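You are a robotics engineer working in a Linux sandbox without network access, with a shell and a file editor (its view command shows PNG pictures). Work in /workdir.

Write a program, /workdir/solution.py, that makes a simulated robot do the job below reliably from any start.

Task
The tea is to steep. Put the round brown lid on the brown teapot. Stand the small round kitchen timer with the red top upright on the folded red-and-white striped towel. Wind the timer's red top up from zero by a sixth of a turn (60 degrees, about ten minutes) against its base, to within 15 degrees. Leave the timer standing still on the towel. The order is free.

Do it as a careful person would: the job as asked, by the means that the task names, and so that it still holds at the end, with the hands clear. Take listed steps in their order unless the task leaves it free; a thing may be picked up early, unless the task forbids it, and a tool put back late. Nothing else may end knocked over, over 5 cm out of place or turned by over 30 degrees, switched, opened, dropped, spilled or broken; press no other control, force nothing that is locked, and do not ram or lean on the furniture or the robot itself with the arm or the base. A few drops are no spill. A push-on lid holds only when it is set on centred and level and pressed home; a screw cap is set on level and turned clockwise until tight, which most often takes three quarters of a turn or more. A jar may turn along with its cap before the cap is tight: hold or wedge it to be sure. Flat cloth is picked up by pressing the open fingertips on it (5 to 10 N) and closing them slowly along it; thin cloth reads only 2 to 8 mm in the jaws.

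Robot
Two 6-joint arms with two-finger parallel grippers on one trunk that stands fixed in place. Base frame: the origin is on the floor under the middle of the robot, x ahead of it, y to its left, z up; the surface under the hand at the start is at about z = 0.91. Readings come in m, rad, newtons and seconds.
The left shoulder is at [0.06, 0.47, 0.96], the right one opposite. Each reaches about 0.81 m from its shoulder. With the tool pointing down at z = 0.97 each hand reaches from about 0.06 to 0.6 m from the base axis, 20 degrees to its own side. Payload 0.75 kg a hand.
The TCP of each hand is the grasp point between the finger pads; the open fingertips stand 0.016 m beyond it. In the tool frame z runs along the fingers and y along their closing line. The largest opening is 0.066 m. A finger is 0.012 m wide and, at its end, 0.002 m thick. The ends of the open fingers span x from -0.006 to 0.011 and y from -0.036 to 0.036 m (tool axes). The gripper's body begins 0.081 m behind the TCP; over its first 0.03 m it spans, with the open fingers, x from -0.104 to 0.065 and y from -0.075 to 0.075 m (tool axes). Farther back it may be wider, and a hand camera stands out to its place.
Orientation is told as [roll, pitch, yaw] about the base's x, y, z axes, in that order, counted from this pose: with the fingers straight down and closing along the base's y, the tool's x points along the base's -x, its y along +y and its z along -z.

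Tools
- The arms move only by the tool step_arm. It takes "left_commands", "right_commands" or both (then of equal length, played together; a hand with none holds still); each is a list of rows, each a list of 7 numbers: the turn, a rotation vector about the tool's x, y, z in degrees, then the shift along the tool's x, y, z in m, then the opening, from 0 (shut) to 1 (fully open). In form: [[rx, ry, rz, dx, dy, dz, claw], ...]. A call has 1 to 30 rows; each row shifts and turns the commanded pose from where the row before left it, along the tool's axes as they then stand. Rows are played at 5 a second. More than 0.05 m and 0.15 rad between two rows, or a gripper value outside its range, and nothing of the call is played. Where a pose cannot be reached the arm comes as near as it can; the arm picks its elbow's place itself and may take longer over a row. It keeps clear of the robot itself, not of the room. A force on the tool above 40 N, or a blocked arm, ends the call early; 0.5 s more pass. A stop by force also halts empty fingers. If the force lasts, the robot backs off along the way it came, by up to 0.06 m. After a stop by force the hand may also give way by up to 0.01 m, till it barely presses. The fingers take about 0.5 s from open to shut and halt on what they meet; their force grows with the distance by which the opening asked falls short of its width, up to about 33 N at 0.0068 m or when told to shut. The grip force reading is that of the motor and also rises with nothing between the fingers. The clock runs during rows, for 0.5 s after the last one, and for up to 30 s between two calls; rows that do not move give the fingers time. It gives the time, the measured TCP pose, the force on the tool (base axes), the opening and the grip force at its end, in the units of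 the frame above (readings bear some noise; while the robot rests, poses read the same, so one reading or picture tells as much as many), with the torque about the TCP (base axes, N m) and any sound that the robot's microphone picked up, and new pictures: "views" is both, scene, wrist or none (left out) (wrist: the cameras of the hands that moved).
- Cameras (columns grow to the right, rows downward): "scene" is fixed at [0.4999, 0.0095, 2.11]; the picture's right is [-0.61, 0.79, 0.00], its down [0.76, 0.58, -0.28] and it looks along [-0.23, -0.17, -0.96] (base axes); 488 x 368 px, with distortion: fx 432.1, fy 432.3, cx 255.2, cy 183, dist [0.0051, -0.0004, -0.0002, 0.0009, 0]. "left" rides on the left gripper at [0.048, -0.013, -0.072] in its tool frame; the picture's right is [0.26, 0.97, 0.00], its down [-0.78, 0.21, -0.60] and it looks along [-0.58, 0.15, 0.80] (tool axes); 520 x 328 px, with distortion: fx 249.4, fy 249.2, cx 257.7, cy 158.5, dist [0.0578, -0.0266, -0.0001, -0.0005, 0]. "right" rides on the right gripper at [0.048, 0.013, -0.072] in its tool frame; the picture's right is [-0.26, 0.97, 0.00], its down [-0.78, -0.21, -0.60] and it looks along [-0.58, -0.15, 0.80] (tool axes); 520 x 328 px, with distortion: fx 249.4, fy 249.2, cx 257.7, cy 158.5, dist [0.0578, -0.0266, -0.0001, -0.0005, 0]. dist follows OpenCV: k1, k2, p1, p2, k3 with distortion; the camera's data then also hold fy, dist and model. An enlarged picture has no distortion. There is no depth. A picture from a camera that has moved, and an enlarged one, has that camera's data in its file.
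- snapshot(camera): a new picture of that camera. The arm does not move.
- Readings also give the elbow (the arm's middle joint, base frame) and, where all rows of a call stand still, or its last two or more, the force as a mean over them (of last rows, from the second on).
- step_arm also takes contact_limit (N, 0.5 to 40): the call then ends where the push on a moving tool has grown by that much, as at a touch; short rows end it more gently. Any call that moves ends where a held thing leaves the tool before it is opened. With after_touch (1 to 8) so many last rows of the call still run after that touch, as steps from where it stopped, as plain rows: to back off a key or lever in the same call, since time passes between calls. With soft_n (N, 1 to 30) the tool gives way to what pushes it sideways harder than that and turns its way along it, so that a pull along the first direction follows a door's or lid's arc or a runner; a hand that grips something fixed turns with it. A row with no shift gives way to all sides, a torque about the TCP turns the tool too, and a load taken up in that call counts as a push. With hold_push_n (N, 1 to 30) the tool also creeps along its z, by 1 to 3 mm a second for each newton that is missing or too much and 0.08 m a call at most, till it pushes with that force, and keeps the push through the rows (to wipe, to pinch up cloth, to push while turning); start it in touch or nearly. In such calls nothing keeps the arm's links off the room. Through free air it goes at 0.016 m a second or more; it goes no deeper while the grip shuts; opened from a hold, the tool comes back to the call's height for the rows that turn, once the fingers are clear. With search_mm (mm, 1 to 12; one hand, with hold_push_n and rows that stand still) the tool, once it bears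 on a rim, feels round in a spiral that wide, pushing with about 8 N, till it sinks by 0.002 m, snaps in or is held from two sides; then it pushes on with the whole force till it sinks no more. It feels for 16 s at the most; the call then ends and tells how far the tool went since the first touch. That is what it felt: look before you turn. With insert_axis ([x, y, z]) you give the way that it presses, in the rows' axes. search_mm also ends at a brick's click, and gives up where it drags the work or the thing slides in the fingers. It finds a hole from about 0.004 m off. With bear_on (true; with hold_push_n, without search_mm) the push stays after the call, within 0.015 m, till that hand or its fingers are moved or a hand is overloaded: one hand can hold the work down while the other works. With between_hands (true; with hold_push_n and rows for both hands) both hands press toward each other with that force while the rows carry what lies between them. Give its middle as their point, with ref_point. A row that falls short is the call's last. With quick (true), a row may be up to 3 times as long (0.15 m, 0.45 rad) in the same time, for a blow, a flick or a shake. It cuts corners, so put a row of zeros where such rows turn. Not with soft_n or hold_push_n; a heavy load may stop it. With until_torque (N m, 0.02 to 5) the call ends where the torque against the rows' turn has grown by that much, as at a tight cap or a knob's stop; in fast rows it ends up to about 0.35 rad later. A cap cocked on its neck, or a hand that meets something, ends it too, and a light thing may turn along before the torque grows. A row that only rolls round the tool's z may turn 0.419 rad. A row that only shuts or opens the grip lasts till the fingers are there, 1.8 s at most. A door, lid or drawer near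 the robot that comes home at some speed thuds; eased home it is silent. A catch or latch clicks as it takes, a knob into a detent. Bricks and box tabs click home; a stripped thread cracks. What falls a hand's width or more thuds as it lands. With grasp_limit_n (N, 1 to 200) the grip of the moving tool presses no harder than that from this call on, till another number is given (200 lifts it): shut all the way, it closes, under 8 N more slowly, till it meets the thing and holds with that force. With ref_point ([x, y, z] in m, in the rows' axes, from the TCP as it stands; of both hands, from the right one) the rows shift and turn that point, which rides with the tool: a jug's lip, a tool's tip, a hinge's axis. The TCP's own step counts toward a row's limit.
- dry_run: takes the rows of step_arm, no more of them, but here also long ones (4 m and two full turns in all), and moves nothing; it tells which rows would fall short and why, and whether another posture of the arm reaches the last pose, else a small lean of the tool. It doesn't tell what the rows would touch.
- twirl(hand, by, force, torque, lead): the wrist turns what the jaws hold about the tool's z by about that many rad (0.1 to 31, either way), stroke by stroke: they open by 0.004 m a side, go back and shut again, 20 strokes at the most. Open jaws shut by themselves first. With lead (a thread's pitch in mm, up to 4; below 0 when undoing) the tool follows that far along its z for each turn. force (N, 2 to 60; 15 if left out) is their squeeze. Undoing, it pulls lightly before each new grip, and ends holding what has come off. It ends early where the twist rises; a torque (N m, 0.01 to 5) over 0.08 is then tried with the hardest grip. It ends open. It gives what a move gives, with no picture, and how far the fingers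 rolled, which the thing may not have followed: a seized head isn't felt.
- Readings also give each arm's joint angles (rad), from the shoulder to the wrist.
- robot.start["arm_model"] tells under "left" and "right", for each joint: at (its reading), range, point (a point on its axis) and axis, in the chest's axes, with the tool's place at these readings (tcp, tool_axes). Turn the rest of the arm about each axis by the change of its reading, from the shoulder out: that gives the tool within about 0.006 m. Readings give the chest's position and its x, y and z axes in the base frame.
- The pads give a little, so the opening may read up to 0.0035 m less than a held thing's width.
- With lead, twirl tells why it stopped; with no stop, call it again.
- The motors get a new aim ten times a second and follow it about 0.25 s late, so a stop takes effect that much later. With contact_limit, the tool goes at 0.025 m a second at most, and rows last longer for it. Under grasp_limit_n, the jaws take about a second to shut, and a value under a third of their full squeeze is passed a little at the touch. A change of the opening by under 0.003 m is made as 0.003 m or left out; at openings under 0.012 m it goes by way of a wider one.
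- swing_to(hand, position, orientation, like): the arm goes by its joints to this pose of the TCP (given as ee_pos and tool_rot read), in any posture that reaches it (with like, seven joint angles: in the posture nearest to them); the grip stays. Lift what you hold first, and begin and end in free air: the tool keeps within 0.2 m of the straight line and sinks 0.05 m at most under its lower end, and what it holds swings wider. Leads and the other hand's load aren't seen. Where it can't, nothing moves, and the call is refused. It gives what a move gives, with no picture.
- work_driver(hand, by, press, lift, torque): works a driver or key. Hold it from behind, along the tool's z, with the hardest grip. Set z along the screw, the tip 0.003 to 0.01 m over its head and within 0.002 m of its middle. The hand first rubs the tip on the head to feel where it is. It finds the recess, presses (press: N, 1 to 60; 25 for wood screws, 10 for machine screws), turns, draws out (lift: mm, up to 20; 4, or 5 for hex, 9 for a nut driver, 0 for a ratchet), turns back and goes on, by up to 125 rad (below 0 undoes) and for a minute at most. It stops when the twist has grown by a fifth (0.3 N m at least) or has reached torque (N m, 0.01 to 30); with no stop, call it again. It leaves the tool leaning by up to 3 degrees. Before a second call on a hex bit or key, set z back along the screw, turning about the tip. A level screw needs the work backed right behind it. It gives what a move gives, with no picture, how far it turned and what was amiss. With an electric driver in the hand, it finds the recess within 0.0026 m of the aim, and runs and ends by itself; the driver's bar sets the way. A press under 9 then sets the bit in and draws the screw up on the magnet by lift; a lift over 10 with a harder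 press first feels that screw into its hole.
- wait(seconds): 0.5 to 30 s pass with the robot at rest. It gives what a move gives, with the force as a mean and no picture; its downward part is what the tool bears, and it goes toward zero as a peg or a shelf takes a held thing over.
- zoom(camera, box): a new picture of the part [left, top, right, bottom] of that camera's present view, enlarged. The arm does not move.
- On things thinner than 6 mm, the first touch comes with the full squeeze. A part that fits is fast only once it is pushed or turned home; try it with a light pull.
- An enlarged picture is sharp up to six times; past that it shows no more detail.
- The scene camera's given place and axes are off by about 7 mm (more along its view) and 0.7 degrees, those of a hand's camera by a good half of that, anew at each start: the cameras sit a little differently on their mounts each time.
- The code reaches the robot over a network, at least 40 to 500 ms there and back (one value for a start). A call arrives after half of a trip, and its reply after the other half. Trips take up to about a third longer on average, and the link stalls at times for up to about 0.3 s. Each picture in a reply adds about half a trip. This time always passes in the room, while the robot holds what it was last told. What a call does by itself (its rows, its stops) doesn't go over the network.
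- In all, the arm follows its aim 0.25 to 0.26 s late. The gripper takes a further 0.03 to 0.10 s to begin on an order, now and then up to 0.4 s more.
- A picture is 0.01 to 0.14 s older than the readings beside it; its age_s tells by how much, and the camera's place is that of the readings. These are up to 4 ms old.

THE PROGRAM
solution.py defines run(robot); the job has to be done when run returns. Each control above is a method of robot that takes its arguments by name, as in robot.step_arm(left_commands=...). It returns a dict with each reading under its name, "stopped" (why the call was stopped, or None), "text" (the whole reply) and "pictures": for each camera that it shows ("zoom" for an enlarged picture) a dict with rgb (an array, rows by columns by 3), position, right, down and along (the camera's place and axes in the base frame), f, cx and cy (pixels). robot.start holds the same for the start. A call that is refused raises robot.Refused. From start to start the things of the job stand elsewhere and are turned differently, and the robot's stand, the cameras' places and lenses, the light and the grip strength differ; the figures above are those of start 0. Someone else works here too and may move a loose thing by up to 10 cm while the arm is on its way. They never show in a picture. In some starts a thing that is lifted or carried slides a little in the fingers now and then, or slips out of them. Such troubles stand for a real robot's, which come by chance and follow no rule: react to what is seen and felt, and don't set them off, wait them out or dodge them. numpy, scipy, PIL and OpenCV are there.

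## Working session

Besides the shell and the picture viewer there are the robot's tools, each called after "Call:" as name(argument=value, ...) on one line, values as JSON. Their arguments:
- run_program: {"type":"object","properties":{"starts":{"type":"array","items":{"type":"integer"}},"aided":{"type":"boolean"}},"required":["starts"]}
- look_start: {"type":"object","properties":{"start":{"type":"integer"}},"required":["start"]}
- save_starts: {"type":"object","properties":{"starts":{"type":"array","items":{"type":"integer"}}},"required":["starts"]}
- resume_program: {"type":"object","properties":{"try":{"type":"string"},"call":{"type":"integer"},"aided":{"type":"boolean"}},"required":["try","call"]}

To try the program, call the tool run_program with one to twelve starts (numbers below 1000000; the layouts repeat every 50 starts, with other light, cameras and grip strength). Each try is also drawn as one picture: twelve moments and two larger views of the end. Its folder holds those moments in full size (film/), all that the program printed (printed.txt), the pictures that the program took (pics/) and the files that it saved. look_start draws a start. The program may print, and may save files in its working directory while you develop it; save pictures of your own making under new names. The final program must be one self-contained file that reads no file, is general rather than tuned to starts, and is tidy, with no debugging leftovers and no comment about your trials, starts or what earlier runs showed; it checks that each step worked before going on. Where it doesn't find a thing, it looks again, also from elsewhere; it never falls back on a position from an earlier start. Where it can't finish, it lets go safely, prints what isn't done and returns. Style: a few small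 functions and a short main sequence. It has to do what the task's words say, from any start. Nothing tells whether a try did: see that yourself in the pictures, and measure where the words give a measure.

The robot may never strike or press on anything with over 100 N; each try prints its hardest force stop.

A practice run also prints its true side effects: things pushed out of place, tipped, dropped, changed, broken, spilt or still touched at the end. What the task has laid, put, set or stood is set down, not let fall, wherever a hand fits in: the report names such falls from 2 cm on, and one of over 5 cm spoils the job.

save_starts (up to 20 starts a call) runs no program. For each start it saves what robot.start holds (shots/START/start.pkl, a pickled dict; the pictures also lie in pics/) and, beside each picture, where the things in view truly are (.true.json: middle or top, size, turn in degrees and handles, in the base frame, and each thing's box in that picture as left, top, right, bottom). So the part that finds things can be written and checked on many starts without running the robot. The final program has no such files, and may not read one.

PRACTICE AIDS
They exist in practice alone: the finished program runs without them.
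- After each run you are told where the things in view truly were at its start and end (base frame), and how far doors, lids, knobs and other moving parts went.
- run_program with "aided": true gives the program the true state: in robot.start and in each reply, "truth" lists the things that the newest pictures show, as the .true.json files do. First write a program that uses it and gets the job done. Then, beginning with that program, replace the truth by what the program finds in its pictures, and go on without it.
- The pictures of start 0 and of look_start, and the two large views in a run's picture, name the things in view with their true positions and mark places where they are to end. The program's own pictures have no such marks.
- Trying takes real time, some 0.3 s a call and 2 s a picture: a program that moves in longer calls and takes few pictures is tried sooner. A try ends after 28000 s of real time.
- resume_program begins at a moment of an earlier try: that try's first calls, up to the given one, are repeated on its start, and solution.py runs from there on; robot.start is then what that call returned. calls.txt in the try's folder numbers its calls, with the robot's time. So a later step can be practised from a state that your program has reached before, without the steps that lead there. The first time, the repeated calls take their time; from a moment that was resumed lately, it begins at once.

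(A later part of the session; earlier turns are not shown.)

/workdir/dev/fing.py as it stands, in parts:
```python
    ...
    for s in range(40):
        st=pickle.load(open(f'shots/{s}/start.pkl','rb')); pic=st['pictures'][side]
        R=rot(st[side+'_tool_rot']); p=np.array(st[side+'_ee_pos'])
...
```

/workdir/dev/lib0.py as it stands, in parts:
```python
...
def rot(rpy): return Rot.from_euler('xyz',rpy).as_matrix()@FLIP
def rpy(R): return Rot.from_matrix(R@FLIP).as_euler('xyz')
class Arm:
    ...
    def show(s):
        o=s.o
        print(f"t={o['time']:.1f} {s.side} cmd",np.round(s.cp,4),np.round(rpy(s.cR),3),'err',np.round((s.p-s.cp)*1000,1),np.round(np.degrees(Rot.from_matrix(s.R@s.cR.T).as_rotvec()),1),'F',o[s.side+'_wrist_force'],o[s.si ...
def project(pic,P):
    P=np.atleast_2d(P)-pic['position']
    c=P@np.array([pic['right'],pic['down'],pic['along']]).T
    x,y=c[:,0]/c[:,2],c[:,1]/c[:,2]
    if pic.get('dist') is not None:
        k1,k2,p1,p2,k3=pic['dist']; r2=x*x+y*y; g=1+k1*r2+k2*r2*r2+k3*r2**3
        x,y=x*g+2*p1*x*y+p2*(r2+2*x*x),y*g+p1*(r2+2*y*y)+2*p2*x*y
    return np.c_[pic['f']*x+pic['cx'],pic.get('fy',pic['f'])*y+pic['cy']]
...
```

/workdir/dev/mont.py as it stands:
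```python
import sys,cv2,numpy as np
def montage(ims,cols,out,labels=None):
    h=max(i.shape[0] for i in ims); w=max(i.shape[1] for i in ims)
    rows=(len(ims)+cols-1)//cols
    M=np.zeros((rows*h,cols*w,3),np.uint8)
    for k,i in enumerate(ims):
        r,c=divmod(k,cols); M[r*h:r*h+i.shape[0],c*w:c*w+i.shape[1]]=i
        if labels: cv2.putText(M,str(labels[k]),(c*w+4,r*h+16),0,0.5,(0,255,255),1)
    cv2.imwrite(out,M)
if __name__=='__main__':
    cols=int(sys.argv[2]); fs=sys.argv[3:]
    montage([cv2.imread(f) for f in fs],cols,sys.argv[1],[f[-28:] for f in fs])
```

View /workdir/dev/m1.png

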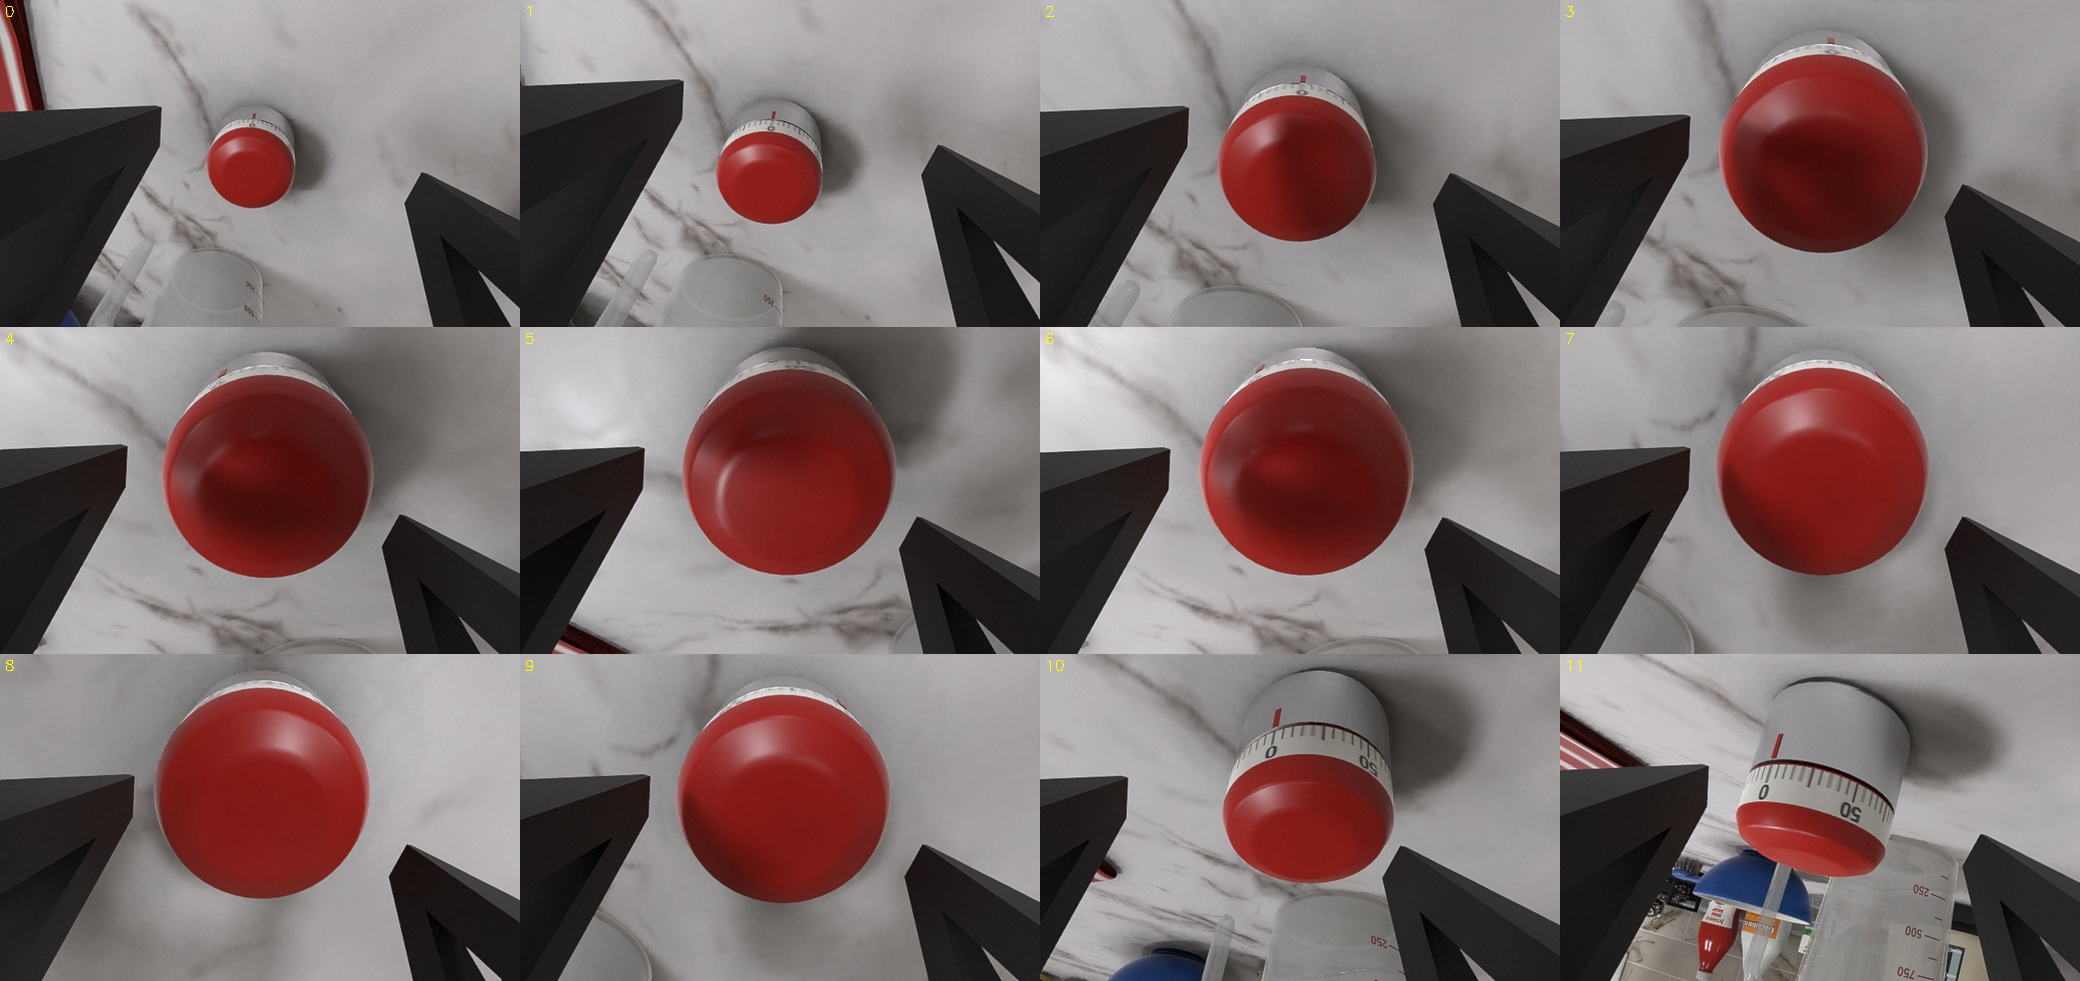

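```bash
cd /workdir; cat > dev/gt.py <<'E'
import sys; sys.path.insert(0,'dev')
from lib0 import *
from scipy.optimize import least_squares
RES=0.001; X0,Y0=0.1,-0.6; NX,NY=750,1300
gx,gy=np.meshgrid(X0+RES*np.arange(NX),Y0+RES*np.arange(NY),indexing='ij')
G=np.c_[gx.ravel(),gy.ravel(),np.full(gx.size,0.91)]
def axes(p): return np.array([p['right'],p['down'],p['along']]).T
def moved(p,x,about=None):
    q=dict(p); R=Rot.from_rotvec(x[:3]).as_matrix(); A=R@axes(p)
    c=p['position'] if about is None else about
    q['position']=c+R@(p['position']-c)+x[3:6]; q['right'],q['down'],q['along']=A.T; return q
def ortho(p):
    uv=project(p,G).astype(np.float32); c=(G-p['position'])@axes(p)
    ok=(c[:,2]>0.02)&(np.abs(c[:,0])<1.2*c[:,2])&(np.abs(c[:,1])<0.8*c[:,2])&(np.linalg.norm(c,axis=1)<(p['position'][2]-0.91)*2.6)
    uv[~ok]=-10
    im=p['rgb'].astype(np.float32); g=im.mean(2); sat=(im.max(2)-im.min(2))/(im.max(2)+1)
    m=((g>70)&(sat<np.median(sat[g>100])+0.22)).astype(np.uint8); m=cv2.erode(m,np.ones((7,7),np.uint8))
    o=cv2.remap(np.log(g+1),uv[:,0].reshape(NX,NY),uv[:,1].reshape(NX,NY),cv2.INTER_LINEAR)
    m=cv2.remap(m,uv[:,0].reshape(NX,NY),uv[:,1].reshape(NX,NY),cv2.INTER_NEAREST).astype(np.float32)
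    m=cv2.erode(m,np.ones((3,3)))
    b=lambda s: cv2.GaussianBlur(o*m,(0,0),s)/(cv2.GaussianBlur(m,(0,0),s)+1e-6)
    return (b(1.0)-b(4))*m,m
def block(things,shape=(NX,NY)):
    m=np.ones(shape,np.float32)
    for t in things:
        if 'size' in t:
            r=max(t['size'][:2])/2+0.02 if 'towel' not in t['name'] else 0.115
            m[np.hypot(gx-t['centre'][0],gy-t['centre'][1])<r]=0
    return m
def align(p,ref,refm):
    q=p
    for rng in [25,8,3,3]:
        o,m=ortho(q); A=[];B=[]; h=14
        for i in range(45,NX-45,10):
            for j in range(45,NY-45,10):
                if m[i-h:i+h+1,j-h:j+h+1].mean()<0.98 or refm[i-h:i+h+1,j-h:j+h+1].mean()<0.9: continue
                t=o[i-h:i+h+1,j-h:j+h+1]
                if t.std()<0.005: continue
                r=cv2.matchTemplate(ref[i-h-rng:i+h+rng+1,j-h-rng:j+h+rng+1],t,cv2.TM_CCOEFF_NORMED)
                a,b=np.unravel_index(r.argmax(),r.shape)
                if r[a,b]<0.65 or not(0<a<2*rng and 0<b<2*rng): continue
                da=0.5*(r[a-1,b]-r[a+1,b])/(r[a-1,b]-2*r[a,b]+r[a+1,b]); db=0.5*(r[a,b-1]-r[a,b+1])/(r[a,b-1]-2*r[a,b]+r[a,b+1])
                A.append([gx[i,j],gy[i,j],0.91]); B.append([gx[i,j]+(a+da-rng)*RES,gy[i,j]+(b+db-rng)*RES,0.91])
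        if len(A)<10: return None,0,0
        A=np.array(A);B=np.array(B); uv=project(q,A)
        f=lambda x:(project(moved(q,x),B)-uv).ravel()
        s=least_squares(f,np.zeros(6),loss='cauchy',f_scale=3 if rng>10 else 0.7); q=moved(q,s.x)
    e=np.linalg.norm(s.fun.reshape(-1,2),axis=1)
    return q,len(A),np.median(e)
def reference(sc,things,corr=None):
    acc=np.zeros((NX,NY),np.float32); w=acc.copy()
    for z in sc['zooms']:
        o,m=ortho(z if corr is None else moved(z,corr)); acc+=o; w+=m
    bm=block(things)
    return acc/np.maximum(w,1)*bm,(w>0)*bm
if __name__=='__main__':
    st,log=pickle.load(open(sys.argv[1]+'/log.pkl','rb'))
    ref,refm=reference(log[0],log[0]['truth'])
    for o in log[1:]:
        side=o['side']; p=o['pictures'][side]; q,n,e=align(p,ref,refm); o['gt']=q
        tcp=np.array(o['arm'][side+'_ee_pos']); R=rot(o['arm'][side+'_tool_rot'])
        if q is None: print(o['tag'],'none'); continue
        D=axes(q)@axes(p).T; rv=Rot.from_matrix(D).as_rotvec()
        t2=q['position']+D@(tcp-p['position'])
        print(f"{o['tag']:6}",np.round(np.degrees(rpy(o['cmd'][1]))),'rot base',np.degrees(rv).round(1),'tool',np.degrees(R.T@rv).round(1),'tcp err',((t2-tcp)*1000).round(1),n,round(e,2),(R.T@(p['position']-tcp)*1000).round(1))
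    pickle.dump((st,log),open(sys.argv[1]+'/log_gt.pkl','wb'))
E
python3 dev/gt.py runs/004_start3;python3 dev/gt.py runs/004_start14
```

```text
timer  [0. 0. 0.] rot base [-0.2  0.4  3.6] tool [ 0.2  0.3 -3.6] tcp err [ 5.9  5.8 -6.6] 101 0.28 [ 47.6 -12.9 -72.8]
timer  [0. 0. 0.] rot base [-0.3  0.4  3.7] tool [ 0.3  0.4 -3.7] tcp err [ 6.   6.  -6.3] 70 0.33 [ 47.3 -12.9 -72.6]
timer  [0. 0. 0.] rot base [-0.5  0.3  3.6] tool [ 0.5  0.2 -3.6] tcp err [ 6.4  6.3 -7. ] 50 0.33 [ 47.8 -13.1 -72.8]
timer  [0. 0. 0.] rot base [-0.8  0.1  3.6] tool [ 0.9  0.1 -3.6] tcp err [ 6.2  7.1 -6.5] 41 0.38 [ 47.3 -13.3 -72.9]
timer  [  0.   0. -30.] rot base [-0.2  0.3  3.8] tool [ 0.3  0.2 -3.8] tcp err [ 6.3  2.3 -7.3] 67 0.11 [ 47.5 -12.5 -72.9]
timer  [  0.   0. -60.] rot base [-0.3  0.5  3.7] tool [ 0.5 -0.  -3.7] tcp err [ 5.1  0.9 -6.8] 108 0.08 [ 47.9 -12.6 -72.9]
timer  [  0.   0. -30.] rot base [-0.2  0.4  3.7] tool [ 0.4  0.3 -3.7] tcp err [ 6.9  2.7 -7. ] 69 0.1 [ 47.5 -12.6 -73.1]
timer  [ 0.  0. 30.] rot base [-0.8  0.3  3.6] tool [ 0.6  0.6 -3.6] tcp err [ 4.9  9.4 -6.1] 31 0.13 [ 47.7 -13.3 -72.7]
timer  [ 0.  0. 90.] rot base [-0.5  0.3  3.8] tool [-0.3  0.5 -3.8] tcp err [ 0.9 10.9 -6.9] 99 0.14 [ 48.7 -13.4 -72.7]
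timer  [ 0.  0. 30.] rot base [-0.6  0.3  3.7] tool [ 0.3  0.5 -3.7] tcp err [ 5.4  8.5 -6.5] 32 0.15 [ 47.7 -13.4 -72.7]
timer  [  0. -25. -30.] rot base [-1.5  1.3  3.4] tool [ 0.4  0.3 -3.8] tcp err [ 8.   2.3 -2.4] 86 0.16 [ 47.7 -12.8 -72.3]
timer  [ -0. -45. -30.] rot base [-4.6  0.6 -0.1] tool [ 3.1 -1.9 -2.9] tcp err [10.9  7.  -2.7] 25 1.01 [ 47.6 -13.  -72.1]
towel  [  0. -20. -45.] rot base [-1.   1.2  3.5] tool [ 0.3  0.2 -3.8] tcp err [ 6.4 -0.4 -3.6] 212 0.13 [ 47.5 -12.6 -72.2]
towel  [  0. -30. -45.] rot base [-1.3  1.7  3.3] tool [ 0.2  0.2 -3.9] tcp err [ 7.5 -2.  -2.8] 129 0.1 [ 47.4 -12.6 -72.2]
half   [  0. -30. -45.] rot base [-1.4  1.7  3.3] tool [ 0.3  0.2 -3.9] tcp err [ 7.7 -1.7 -2.7] 98 0.11 [ 47.7 -12.5 -72.2]
shut   [  0. -30. -45.] rot base [-1.4  1.6  3.2] tool [ 0.2  0.1 -3.9] tcp err [ 7.4 -1.4 -2.9] 90 0.08 [ 47.5 -12.6 -72.2]
lid    [ 0.  0. 35.] rot base [1.6 3.2 0.5] tool [-3.1  1.7 -0.4] tcp err [ 4.6  0.9 -4.4] 342 0.11 [ 48.   13.  -73.4]
lid    [ 0.  0. 35.] rot base [ 1.7  3.4 -0.2] tool [-3.3  1.8  0.3] tcp err [ 5.3  1.3 -4.6] 141 0.12 [ 47.9  12.8 -73.1]
lid    [ -0. -30.  35.] rot base [ 0.9  2.8 -1.5] tool [-1.3  1.8  2.5] tcp err [ 9.7 -0.6 -4.8] 42 0.13 [ 47.3  12.9 -73.2]
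lid none
lid none
lid none
pot    [  0. -30.  29.] rot base [2.2 2.3 0.5] tool [-2.8  1.   1.1] tcp err [ 9.9  0.7 -2.2] 154 0.15 [ 47.6  13.5 -73.2]
pot none
pot none
pot none
pot none
pot none
half   [ -0. -17.  29.] rot base [2.  2.7 0.2] tool [-3.   1.4  0.8] tcp err [ 7.1  1.9 -3.6] 100 0.12 [ 47.6  13.1 -73.2]
shut   [ -0. -17.  29.] rot base [2.  2.8 0.2] tool [-3.   1.5  0.8] tcp err [ 7.4  2.  -3.3] 143 0.12 [ 47.8  13.2 -73.1]
timer none
timer  [0. 0. 0.] rot base [-6.4  0.6  1.2] tool [ 6.4  0.6 -1.2] tcp err [-13.5  -6.   -2.2] 167 0.19 [ 49.1 -12.7 -72.6]
timer  [0. 0. 0.] rot base [-6.4  0.1  1.8] tool [ 6.4  0.1 -1.8] tcp err [-11.3  -5.6  -2.6] 81 0.19 [ 48.9 -12.8 -72.7]
timer  [0. 0. 0.] rot base [-6.3 -0.1  2.1] tool [ 6.3 -0.1 -2.1] tcp err [-10.7  -5.5  -2.5] 68 0.17 [ 49.1 -12.6 -72.7]
timer  [  0.   0. -30.] rot base [-5.9  0.2  2.3] tool [ 5.2 -2.8 -2.2] tcp err [-13.6  -6.3  -1.9] 197 0.19 [ 48.8 -13.  -72.7]
timer  [  0.   0. -60.] rot base [-5.7  0.4  2.2] tool [ 3.2 -4.8 -2.2] tcp err [-14.7  -5.2  -2.6] 260 0.17 [ 48.4 -13.3 -72.8]
timer  [  0.   0. -30.] rot base [-5.8  0.1  2.3] tool [ 5.1 -2.9 -2.3] tcp err [-13.6  -6.8  -1.9] 205 0.19 [ 49.2 -12.9 -72.8]
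timer  [ 0.  0. 30.] rot base [-6.2 -0.7  2.2] tool [ 5.7  2.5 -2.2] tcp err [-9.9 -4.9 -2.7] 67 0.34 [ 48.9 -12.3 -72.9]
timer  [ 0.  0. 90.] rot base [-5.9 -1.2  2.1] tool [ 1.2  5.9 -2.1] tcp err [-9.2 -1.  -2.1] 54 0.73 [ 48.2 -11.9 -72.8]
timer  [ 0.  0. 30.] rot base [-6.3 -0.2  2.2] tool [ 5.5  3.  -2.2] tcp err [-9.3 -4.6 -1.6] 66 0.29 [ 48.8 -12.5 -72.9]
timer  [  0. -25. -30.] rot base [-6.4  0.7  1.5] tool [ 4.8 -2.6 -3.8] tcp err [-12.   -3.3   2.1] 149 0.19 [ 49.  -13.1 -72.9]
timer  [ -0. -45. -30.] rot base [-5.6 -0.6  2.9] tool [ 1.2 -3.4 -5.2] tcp err [-7.1  1.   6.4] 23 0.12 [ 48.8 -13.  -73.4]
towel none
towel  [  0. -30. -45.] rot base [-5.3  4.2  1.1] tool [ 5.3 -0.8 -4.2] tcp err [-14.8  -1.6   6.4] 87 0.5 [ 48.8 -13.3 -72.8]
half none
shut none
lid    [ 0.  0. 35.] rot base [ 1.  -1.6 -3.8] tool [ 0.1 -1.9  3.8] tcp err [-19.9  15.9  -4.2] 136 0.29 [ 48.7  12.4 -73.4]
lid    [ 0.  0. 35.] rot base [ 1.1 -1.5 -3.7] tool [-0.  -1.9  3.7] tcp err [-18.8  14.4  -3.7] 45 0.52 [ 48.6  12.7 -73.1]
lid    [ -0. -30.  35.] rot base [ 1.9 -1.  -4. ] tool [ 1.1 -1.9  4. ] tcp err [-18.3  14.2   0.6] 78 0.34 [ 48.   12.3 -73.5]
lid    [  0. -50.  35.] rot base [ 1.3  0.9 -4.6] tool [ 2.4 -0.   4.2] tcp err [-17.3  11.8   5.3] 24 0.84 [ 48.   12.3 -73.4]
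lid none
lid none
pot none
pot none
pot none
pot none
pot none
pot none
half   [  0. -17.  30.] rot base [ 2.  -0.8 -3.5] tool [-0.2 -1.7  3.8] tcp err [-17.2  15.9  -1.8] 136 0.2 [ 48.4  12.6 -73.8]
shut   [  0. -17.  30.] rot base [ 2.  -0.9 -3.5] tool [-0.2 -1.8  3.8] tcp err [-17.5  15.8  -2. ] 234 0.22 [ 48.2  12.6 -73.8]/workdir/dev/gt.py:13: RuntimeWarning: overflow encountered in cast
  uv=project(p,G).astype(np.float32); c=(G-p['position'])@axes(p)
/workdir/dev/gt.py:13: RuntimeWarning: overflow encountered in cast
  uv=project(p,G).astype(np.float32); c=(G-p['position'])@axes(p)
```

```bash
cd /workdir; cat > dev/fitarm.py <<'E'
import sys; sys.path.insert(0,'dev')
from gt import *
def fk(model,q):
    R=np.eye(3); t=np.zeros(3)
    for a,p,ax,qq in zip(model['at'],model['point'],model['axis'],q):
        ax=np.array(ax); 
        if not ax.any(): continue
        Q=Rot.from_rotvec(ax/np.linalg.norm(ax)*(qq-a)).as_matrix(); p=np.array(p)
        t=t+R@(p-Q@p); R=R@Q
    return R@np.array(model['tcp'])+t+[0,0,0.96],R@np.array(model['tool_axes']).T
if __name__=='__main__':
  st,log=pickle.load(open(sys.argv[1]+'/log_gt.pkl','rb'))
  obs=[o for o in log[1:] if o['gt'] is not None]
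  obs=[o for o in obs if abs(rpy(o['cmd'][1])[1])<0.6]
  J=[0,1,3,4,5,6]
  def f(x,show=False):
    r=[]
    for o in obs:
        s=o['side']; k=0 if s=='left' else 9; m=st['arm_model'][s]; q=np.array(o['arm'][s+'_joint angles'])
        p0,R0=fk(m,q); q2=q.copy(); q2[J]+=x[k:k+6]; p1,R1=fk(m,q2)
        if show and 0: print((p0-o['arm'][s+'_ee_pos']).round(4))
        pic=o['pictures'][s]; D=R1@R0.T
        c=p1+D@(pic['position']-p0)+R1@x[k+6:k+9]; A=D@axes(pic)
        S=Rot.from_rotvec(x[18:21]).as_matrix(); C=np.array([0.4,0,0.91])
        c=C+S@(c-C)*(1+x[24])+x[21:24]; A=S@A
        e=np.r_[(c-o['gt']['position'])*1000,np.degrees(Rot.from_matrix(A@axes(o['gt']).T).as_rotvec())*4]
        if show: print(s,e[:3].round(1),(e[3:]/4).round(2))
        r.append(e)
    pr=np.r_[x[:6]/0.06,x[6:9]/0.004,x[9:15]/0.06,x[15:18]/0.004,x[18:21]/0.01,x[21:23]/0.015,x[23]/0.002,x[24]/0.01]
    return np.r_[np.ravel(r),pr]
  s=least_squares(f,np.zeros(25),loss='soft_l1'); x=s.x
  f(x,True)
  print('L',np.degrees(x[:6]).round(2),(x[6:9]*1000).round(1)); print('R',np.degrees(x[9:15]).round(2),(x[15:18]*1000).round(1)); print(np.degrees(x[18:21]).round(2),(x[21:]*1000).round(1))
E
python3 dev/fitarm.py runs/004_start3;python3 dev/fitarm.py runs/004_start14
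```

```text
left [0.1 0.5 1.2] [-0.16 -0.01 -0.05]
left [0.  0.  0.5] [-0.02 -0.02 -0.06]
left [ 0.2 -0.4  0.5] [0.1  0.09 0.06]
left [ 0.8 -1.7 -0.1] [0.48 0.24 0.13]
left [0.1 1.  0.6] [-0.18  0.02 -0.06]
left [-0.7 -0.5  0.1] [-0.08 -0.11  0.05]
left [-0.6  0.5  0.2] [-0.17 -0.1   0.03]
left [ 0.7 -1.1 -0.9] [0.45 0.08 0.12]
left [-1.3  0.   0. ] [ 0.11  0.02 -0.07]
left [-0.1  0.3 -0.4] [ 0.18  0.05 -0.02]
left [-0.3 -0.1 -1.1] [-0.1  -0.24  0.05]
left [ 0.2 -0.3  0. ] [-0.08 -0.   -0.06]
left [ 0.2  0.6 -0.3] [-0.1  -0.07 -0.09]
left [ 0.   0.2 -0.4] [-0.06 -0.06 -0.06]
left [ 0.3 -0.1 -0. ] [ 0.    0.04 -0.02]
right [0.3 0.7 0.8] [ 0.01  0.07 -0.  ]
right [ 0.1  0.2 -0. ] [-0.05 -0.07 -0.07]
right [ 0.2 -0.2 -0.3] [-0.03  0.15 -0.05]
right [ 0.   0.  -0.4] [-0.03 -0.07  0.03]
right [-0.2 -0.   0.2] [-0.01 -0.03  0.02]
right [-0.5 -0.3 -0.2] [ 0.04 -0.13  0.04]
L [ 0.07  0.28 -0.23  0.39  0.14  3.46] [-6.5  0.8  6.5]
R [-1.47  0.38 -0.47  3.62  1.08 -1.07] [-3.9 -4.2  5.4]
[-0.09  0.    0.23] [ 1.8  4.1 -0.3  8.2]
left [-0.3  0.3 -0.5] [ 0.19  0.13 -0.12]
left [-0.4 -0.5  0.5] [0.24 0.09 0.02]
left [-0.3 -0.5  0.8] [0.2  0.03 0.09]
left [0.8 0.2 0. ] [-0.19 -0.19 -0.05]
left [-0.1 -0.7  0.4] [-0.37 -0.44  0.02]
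left [0.9 0.8 0.1] [-0.26 -0.14 -0.15]
left [0.6 0.5 1.2] [ 0.11  0.65 -0.07]
left [ 0.1  0.2 -0.2] [-0.23  1.12 -0.03]
left [-0.6  0.1 -0.3] [ 0.16  0.13 -0.02]
left [ 0.6 -1.5 -1.1] [ 0.17 -0.24  0.51]
left [-1.8  0.7 -1.4] [-0.43 -1.26  0.4 ]
right [ 0.4 -0.5  0.3] [0.01 0.03 0.02]
right [-0.9  0.4 -0.1] [-0.07 -0.05 -0.15]
right [ 0.1 -0.5 -0.3] [-0.09  0.1   0.1 ]
right [-0.   0.1 -0. ] [ 0.1  -0.05  0.04]
right [0.4 0.3 0.3] [0.08 0.05 0.03]
L [-1.42 -1.18  0.53  5.32 -2.15  0.39] [-2.1 -2.6  5.7]
R [-0.02 -0.35  0.53  0.38 -2.29  2.89] [-0.6  3.4  4.3]
[-0.23  0.19 -0.88] [-18.3   7.4  -0.3  -0.6]
```

```bash
cd /workdir; cat > dev/fing2.py <<'E'
import sys; sys.path.insert(0,'dev')
from gt import *
from mont import montage
from scipy.ndimage import map_coordinates
def edges(ch,uv,n,reach):
    s=np.arange(-reach-2,reach+2.01,0.5)
    P=uv[:,None]+s[None,:,None]*n[:,None]
    v=map_coordinates(ch,[P[...,1],P[...,0]],order=1,cval=np.nan)
    g=np.nan_to_num(v[:,3:-1]-v[:,1:-3]); ins=np.nan_to_num(v[:,:-4],nan=255)
    g=g*(ins<85)
    k=g[:,1:-1].argmax(1)+1; i=np.arange(len(k))
    a,b,c=g[i,k-1],g[i,k],g[i,k+1]
    d=s[k+2]+0.5*np.clip(0.5*(a-c)/np.minimum(a-2*b+c,-1e-6),-.5,.5)
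    return uv+d[:,None]*n,b>14
def model(m,gap):
    A=np.array([m[0],0,m[8]]);B=np.array([m[1],0,m[9]]);A2=np.array([m[2],m[3],m[8]]);C=np.array([m[4],m[5],-0.015]);D=np.array([m[6],m[7],-0.015])
    P=[];T=[]
    for sg in (1,-1):
        for a,b,t in [(C,A2,np.linspace(0,0.93,12)),(A,B,np.linspace(0.2,0.8,6)),(B,D,np.linspace(0.07,1,12))]:
            P.append((a+t[:,None]*(b-a)+[0,gap/2,0])*[1,sg,1]); T.append(np.tile((b-a)*[1,sg,1]*sg,(len(t),1)))
    return np.vstack(P),np.vstack(T)
def toolcam(pic,p,R):
    q=dict(pic); q['position']=R.T@(pic['position']-p); q['right'],q['down'],q['along']=(R.T@axes(pic)).T; return q
def norms(c,P,T):
    uv=project(c,P); t=project(c,P+T*1e-3)-uv; t/=np.linalg.norm(t,axis=1)[:,None]
    return uv,np.c_[-t[:,1],t[:,0]]*SG
SG=-1
if __name__=='__main__':
    views=[];k=0
    for s in range(40):
        st=pickle.load(open(f'shots/{s}/start.pkl','rb'))
        for side in ['left','right']:
            views.append(dict(k=k,side=side,gap=0.066,cam=toolcam(st['pictures'][side],np.array(st[side+'_ee_pos']),rot(st[side+'_tool_rot'])))); k+=1
    for s in (3,14):
        st,log=pickle.load(open(f'runs/004_start{s}/log.pkl','rb'))
        for o in log:
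            if o['tag'] in('half',):
                kk=2*s+(o['side']=='right'); c=dict(views[kk]['cam']); c['rgb']=o['pictures'][o['side']]['rgb']
                views.append(dict(k=kk,side=o['side'],gap=o['arm'][o['side']+'_finger_gap'],cam=c))
    m=np.array([0.011,-0.001,0.011,0.002,0.016,0.016,-0.011,0,0.016,0.016]); X=np.zeros((80,6))
    SIG=np.r_[[0.005]*3,[0.003]*3]
    for it,reach in enumerate([22,14,8,5,3,3,2,2]):
        for v in views:
            c=moved(v['cam'],X[v['k']]); ch=cv2.GaussianBlur(c['rgb'].mean(2).astype(np.float32),(0,0),0.7)
            uv,n=norms(c,*model(m,v['gap'])); e,ok=edges(ch,uv,n,reach); v.update(e=e,n=n,ok=ok)
        def res(v,m,x): return ((project(moved(v['cam'],x),model(m,v['gap'])[0])-v['e'])*v['n']).sum(1)*v['ok']
        from scipy.sparse import lil_matrix
        S=lil_matrix((len(views)*60+480+10,490)); S[:,:10]=1
        for i,v in enumerate(views): S[i*60:i*60+60,10+6*v['k']:16+6*v['k']]=1
        for i in range(480): S[len(views)*60+i,10+i]=1
        fs=max(0.4,reach/5)
        def f(z):
            m=z[:10];X=z[10:].reshape(80,6)
            r=np.concatenate([res(v,m,X[v['k']]) for v in views]); r=np.sign(r)*np.sqrt(np.log1p((r/fs)**2))
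            return np.r_[r,(X/SIG).ravel(),(m-[0.011,-0.001,0.011,0.002,0.016,0.016,-0.011,0,0.016,0.016])/0.01]
        s=least_squares(f,np.r_[m,X.ravel()],jac_sparsity=S,x_scale=1e-3,max_nfev=12); m=s.x[:10];X=s.x[10:].reshape(80,6)
        print(reach,(m*1000).round(2),np.median([np.abs(res(v,m,X[v['k']])[v['ok']]).mean() for v in views]).round(2),np.mean([v['ok'].mean() for v in views]).round(2))
    for j in (0,1): print('mean',(X[j::2].mean(0)*1000).round(1),'std',(X[j::2].std(0)*1000).round(1))
    print(X[[6,7,28,29]].round(4))
    print(np.array([np.abs(res(v,m,X[v['k']])[v['ok']]).mean() for v in views]).round(1))
    ims=[]
    for v in [views[i] for i in (2,7,80,81)]:
        c=moved(v['cam'],X[v['k']]); im=cv2.resize(c['rgb'][...,::-1],None,fx=1.5,fy=1.5)
        for u,w in project(c,model(m,v['gap'])[0]): cv2.circle(im,(int(1.5*u+.75),int(1.5*w+.75)),1,(0,255,0),-1)
        ims.append(im[:400])
    montage(ims,2,'dev/m1.png')
E
time python3 dev/fing2.py; python3 - <<'E'
import pickle
st,log=pickle.load(open('/workdir/runs/004_start3/log.pkl','rb'))
print(log[1].keys()); print(log[1]['arm'].keys()); print(log[1]['text'])
E
```

```text
22 [29.34 -6.    9.69  9.29 21.22  6.36 -8.63 -2.45 15.66 24.81] nan 0.13
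14 [ 16.33  -9.48  13.76  -5.22  23.81  -5.11 -13.9   -1.04  14.91  27.52] nan 0.14
8 [ 19.05  -6.26  13.2   -4.2   23.09  -3.23 -17.71   0.42  14.35  28.91] nan 0.1
5 [ 12.27  -9.04  12.63  -3.23  23.16  -3.35 -14.85  -0.24  16.74  30.83] nan 0.1
3 [  7.65  -8.41  11.13  -3.25  22.72  -3.56 -13.72  -0.26  20.78  30.77] nan 0.08
3 [12.78 -9.76 13.27 -3.88 23.06 -4.04 -9.22 -1.53 15.35 32.71] nan 0.08
2 [ 8.48 -8.76 12.14 -3.53 22.57 -3.65 -9.99 -1.36 17.62 32.25] nan 0.08
2 [10.49 -9.74 12.53 -3.45 22.61 -3.59 -9.52 -1.69 16.32 33.32] nan 0.08
mean [ 0.2  0.3  0.5 -0.4 -0.8 -0.1] std [1.6 2.4 2.  2.2 2.7 1. ]
mean [ 0.1 -0.3  0.3  0.4  0.   0. ] std [1.2 2.2 1.  1.9 2.6 1. ]
[[ 0.0002  0.0006 -0.0006  0.001  -0.0035 -0.0004]
 [ 0.0012 -0.0003  0.0012 -0.0007 -0.004   0.0009]
 [ 0.0018  0.0026  0.007   0.004   0.      0.0039]
 [-0.0022  0.0005  0.0016  0.0061  0.0016 -0.0015]]
[nan nan 0.8 nan nan 1.1 0.8 1.5 0.  1.  0.8 nan 1.4 0.5 0.  0.7 1.3 0.
 1.5 nan 0.2 nan 1.4 1.3 1.1 0.6 0.3 0.3 0.8 1.6 0.6 0.4 1.  0.8 nan nan
 1.  nan 0.1 0.7 nan 1.  1.3 0.2 0.9 1.3 nan 0.3 1.5 1.6 1.2 0.6 0.7 0.2
 1.2 1.5 nan 0.5 0.  1.  nan 0.7 0.7 nan nan 0.  0.3 0.3 0.3 0.7 0.9 0.
 0.5 1.  0.7 nan 0.8 1.  0.2 1.3 nan 0.3 0.2 0.1]
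dict_keys(['stopped', 'text', 'taken', 'truth', 'pictures', 'tag', 'arm', 'side', 'cmd', 'zoom'])
dict_keys(['stopped', 'text', 'time', 'left_ee_pos', 'left_tool_rot', 'left_wrist_force', 'left_mean force', 'left_ft_torque', 'left_finger_gap', 'left_finger_force', 'left_joint angles', 'left_elbow', 'right_ee_pos', 'right_tool_rot', 'right_wrist_force', 'right_mean force', 'right_ft_torque', 'right_finger_gap', 'right_finger_force', 'right_joint angles', 'right_elbow', "left joints allow a turn about the tool's z of", 'chest position', 'chest axes', 'truth', 'pictures'])
taken/workdir/dev/fing2.py:57: RuntimeWarning: Mean of empty slice.
  print(reach,(m*1000).round(2),np.median([np.abs(res(v,m,X[v['k']])[v['ok']]).mean() for v in views]).round(2),np.mean([v['ok'].mean() for v in views]).round(2))
numpy/_core/_methods.py:144: RuntimeWarning: invalid value encountered in scalar divide
  ret = ret.dtype.type(ret / rcount)
/workdir/dev/fing2.py:60: RuntimeWarning: Mean of empty slice.
  print(np.array([np.abs(res(v,m,X[v['k']])[v['ok']]).mean() for v in views]).round(1))

real	0m43.295s
user	0m42.756s
sys	0m0.427s
```

View /workdir/dev/m1.png

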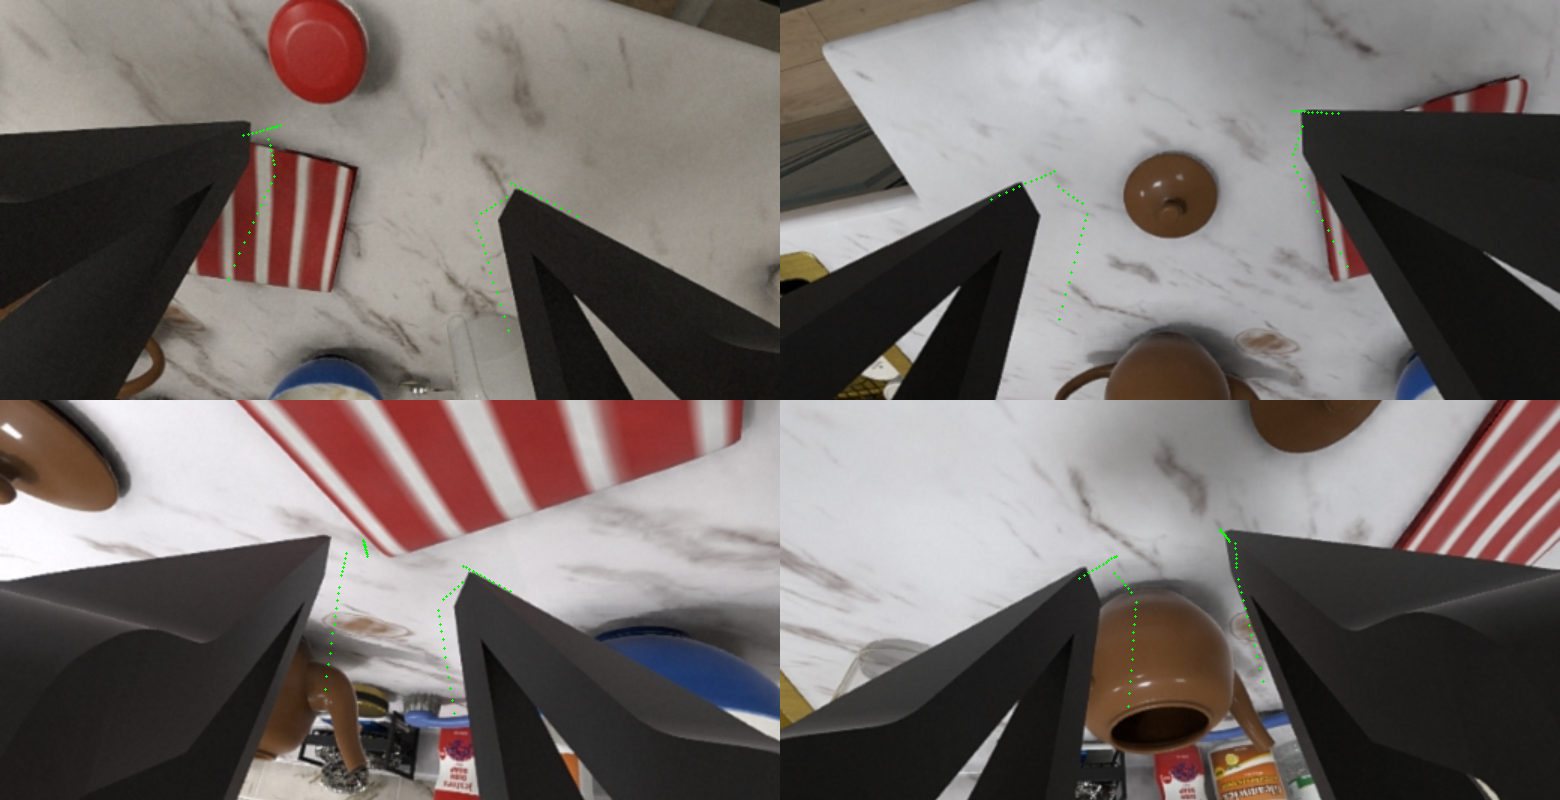

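```bash
cd /workdir; sed -i 's/^SG=-1/SG=1/' dev/fing2.py; python3 dev/fing2.py
```

```text
22 [ 22.12  -1.6    7.7    3.6   14.08  16.62 -12.78   2.87  16.29  15.65] 1.65 0.85
14 [ 13.84  -1.69   7.48   1.83  14.39  15.6  -12.39   2.96  18.48  14.82] 1.07 0.8
8 [ 14.88  -1.47   8.11   2.55  14.49  15.27 -12.32   2.93  15.82  15.8 ] 0.43 0.81
5 [ 12.97  -1.47   8.2    2.36  14.54  15.09 -12.27   2.9   15.69  15.68] 0.26 0.8
3 [ 12.05  -1.42   8.3    2.57  14.58  15.03 -12.25   2.9   15.25  15.94] 0.19 0.81
3 [ 11.74  -1.46   8.24   2.31  14.58  14.95 -12.2    2.88  15.62  15.67] 0.19 0.81
2 [-18.94  -1.41   8.25   2.16  14.7   14.79 -12.22   2.91  15.93  15.7 ] 0.16 0.81
2 [  8.82  -1.54   8.37   2.53  14.62  14.78 -12.22   2.89  14.96  15.07] 0.16 0.68
mean [-0.4  0.  -1.2 -0.4  0.  -0.2] std [3.4 3.4 4.6 3.6 2.5 3.6]
mean [-0.2 -0.   0.9  0.4 -0.2  0.2] std [2.7 3.  4.6 4.  2.5 4.8]
[[-0.0023  0.0008  0.0007 -0.0054  0.0003  0.0078]
 [-0.0021 -0.0005 -0.     -0.007  -0.0013  0.0077]
 [ 0.0096  0.0054 -0.0087 -0.0021 -0.0034  0.0025]
 [-0.0012  0.0007 -0.003  -0.0022  0.0049  0.0047]]
[0.2 0.1 0.1 0.1 0.1 0.2 0.2 0.2 0.2 0.2 0.1 0.3 0.1 0.2 0.2 0.2 0.2 0.2
 0.2 0.2 0.2 0.3 0.1 0.1 0.2 0.1 0.1 0.2 0.2 0.3 0.1 0.1 0.2 0.2 0.2 0.2
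 0.2 0.1 0.2 0.3 0.1 0.1 0.3 0.2 0.2 0.2 0.2 0.2 0.1 0.1 0.1 0.2 0.1 0.1
 0.2 0.1 0.1 0.1 0.2 0.2 0.1 0.1 0.1 0.3 0.2 0.1 0.1 0.2 0.1 0.1 0.2 0.3
 0.1 0.3 0.1 0.2 0.2 0.2 0.2 0.1 0.3 0.2 0.2 0.2]
```

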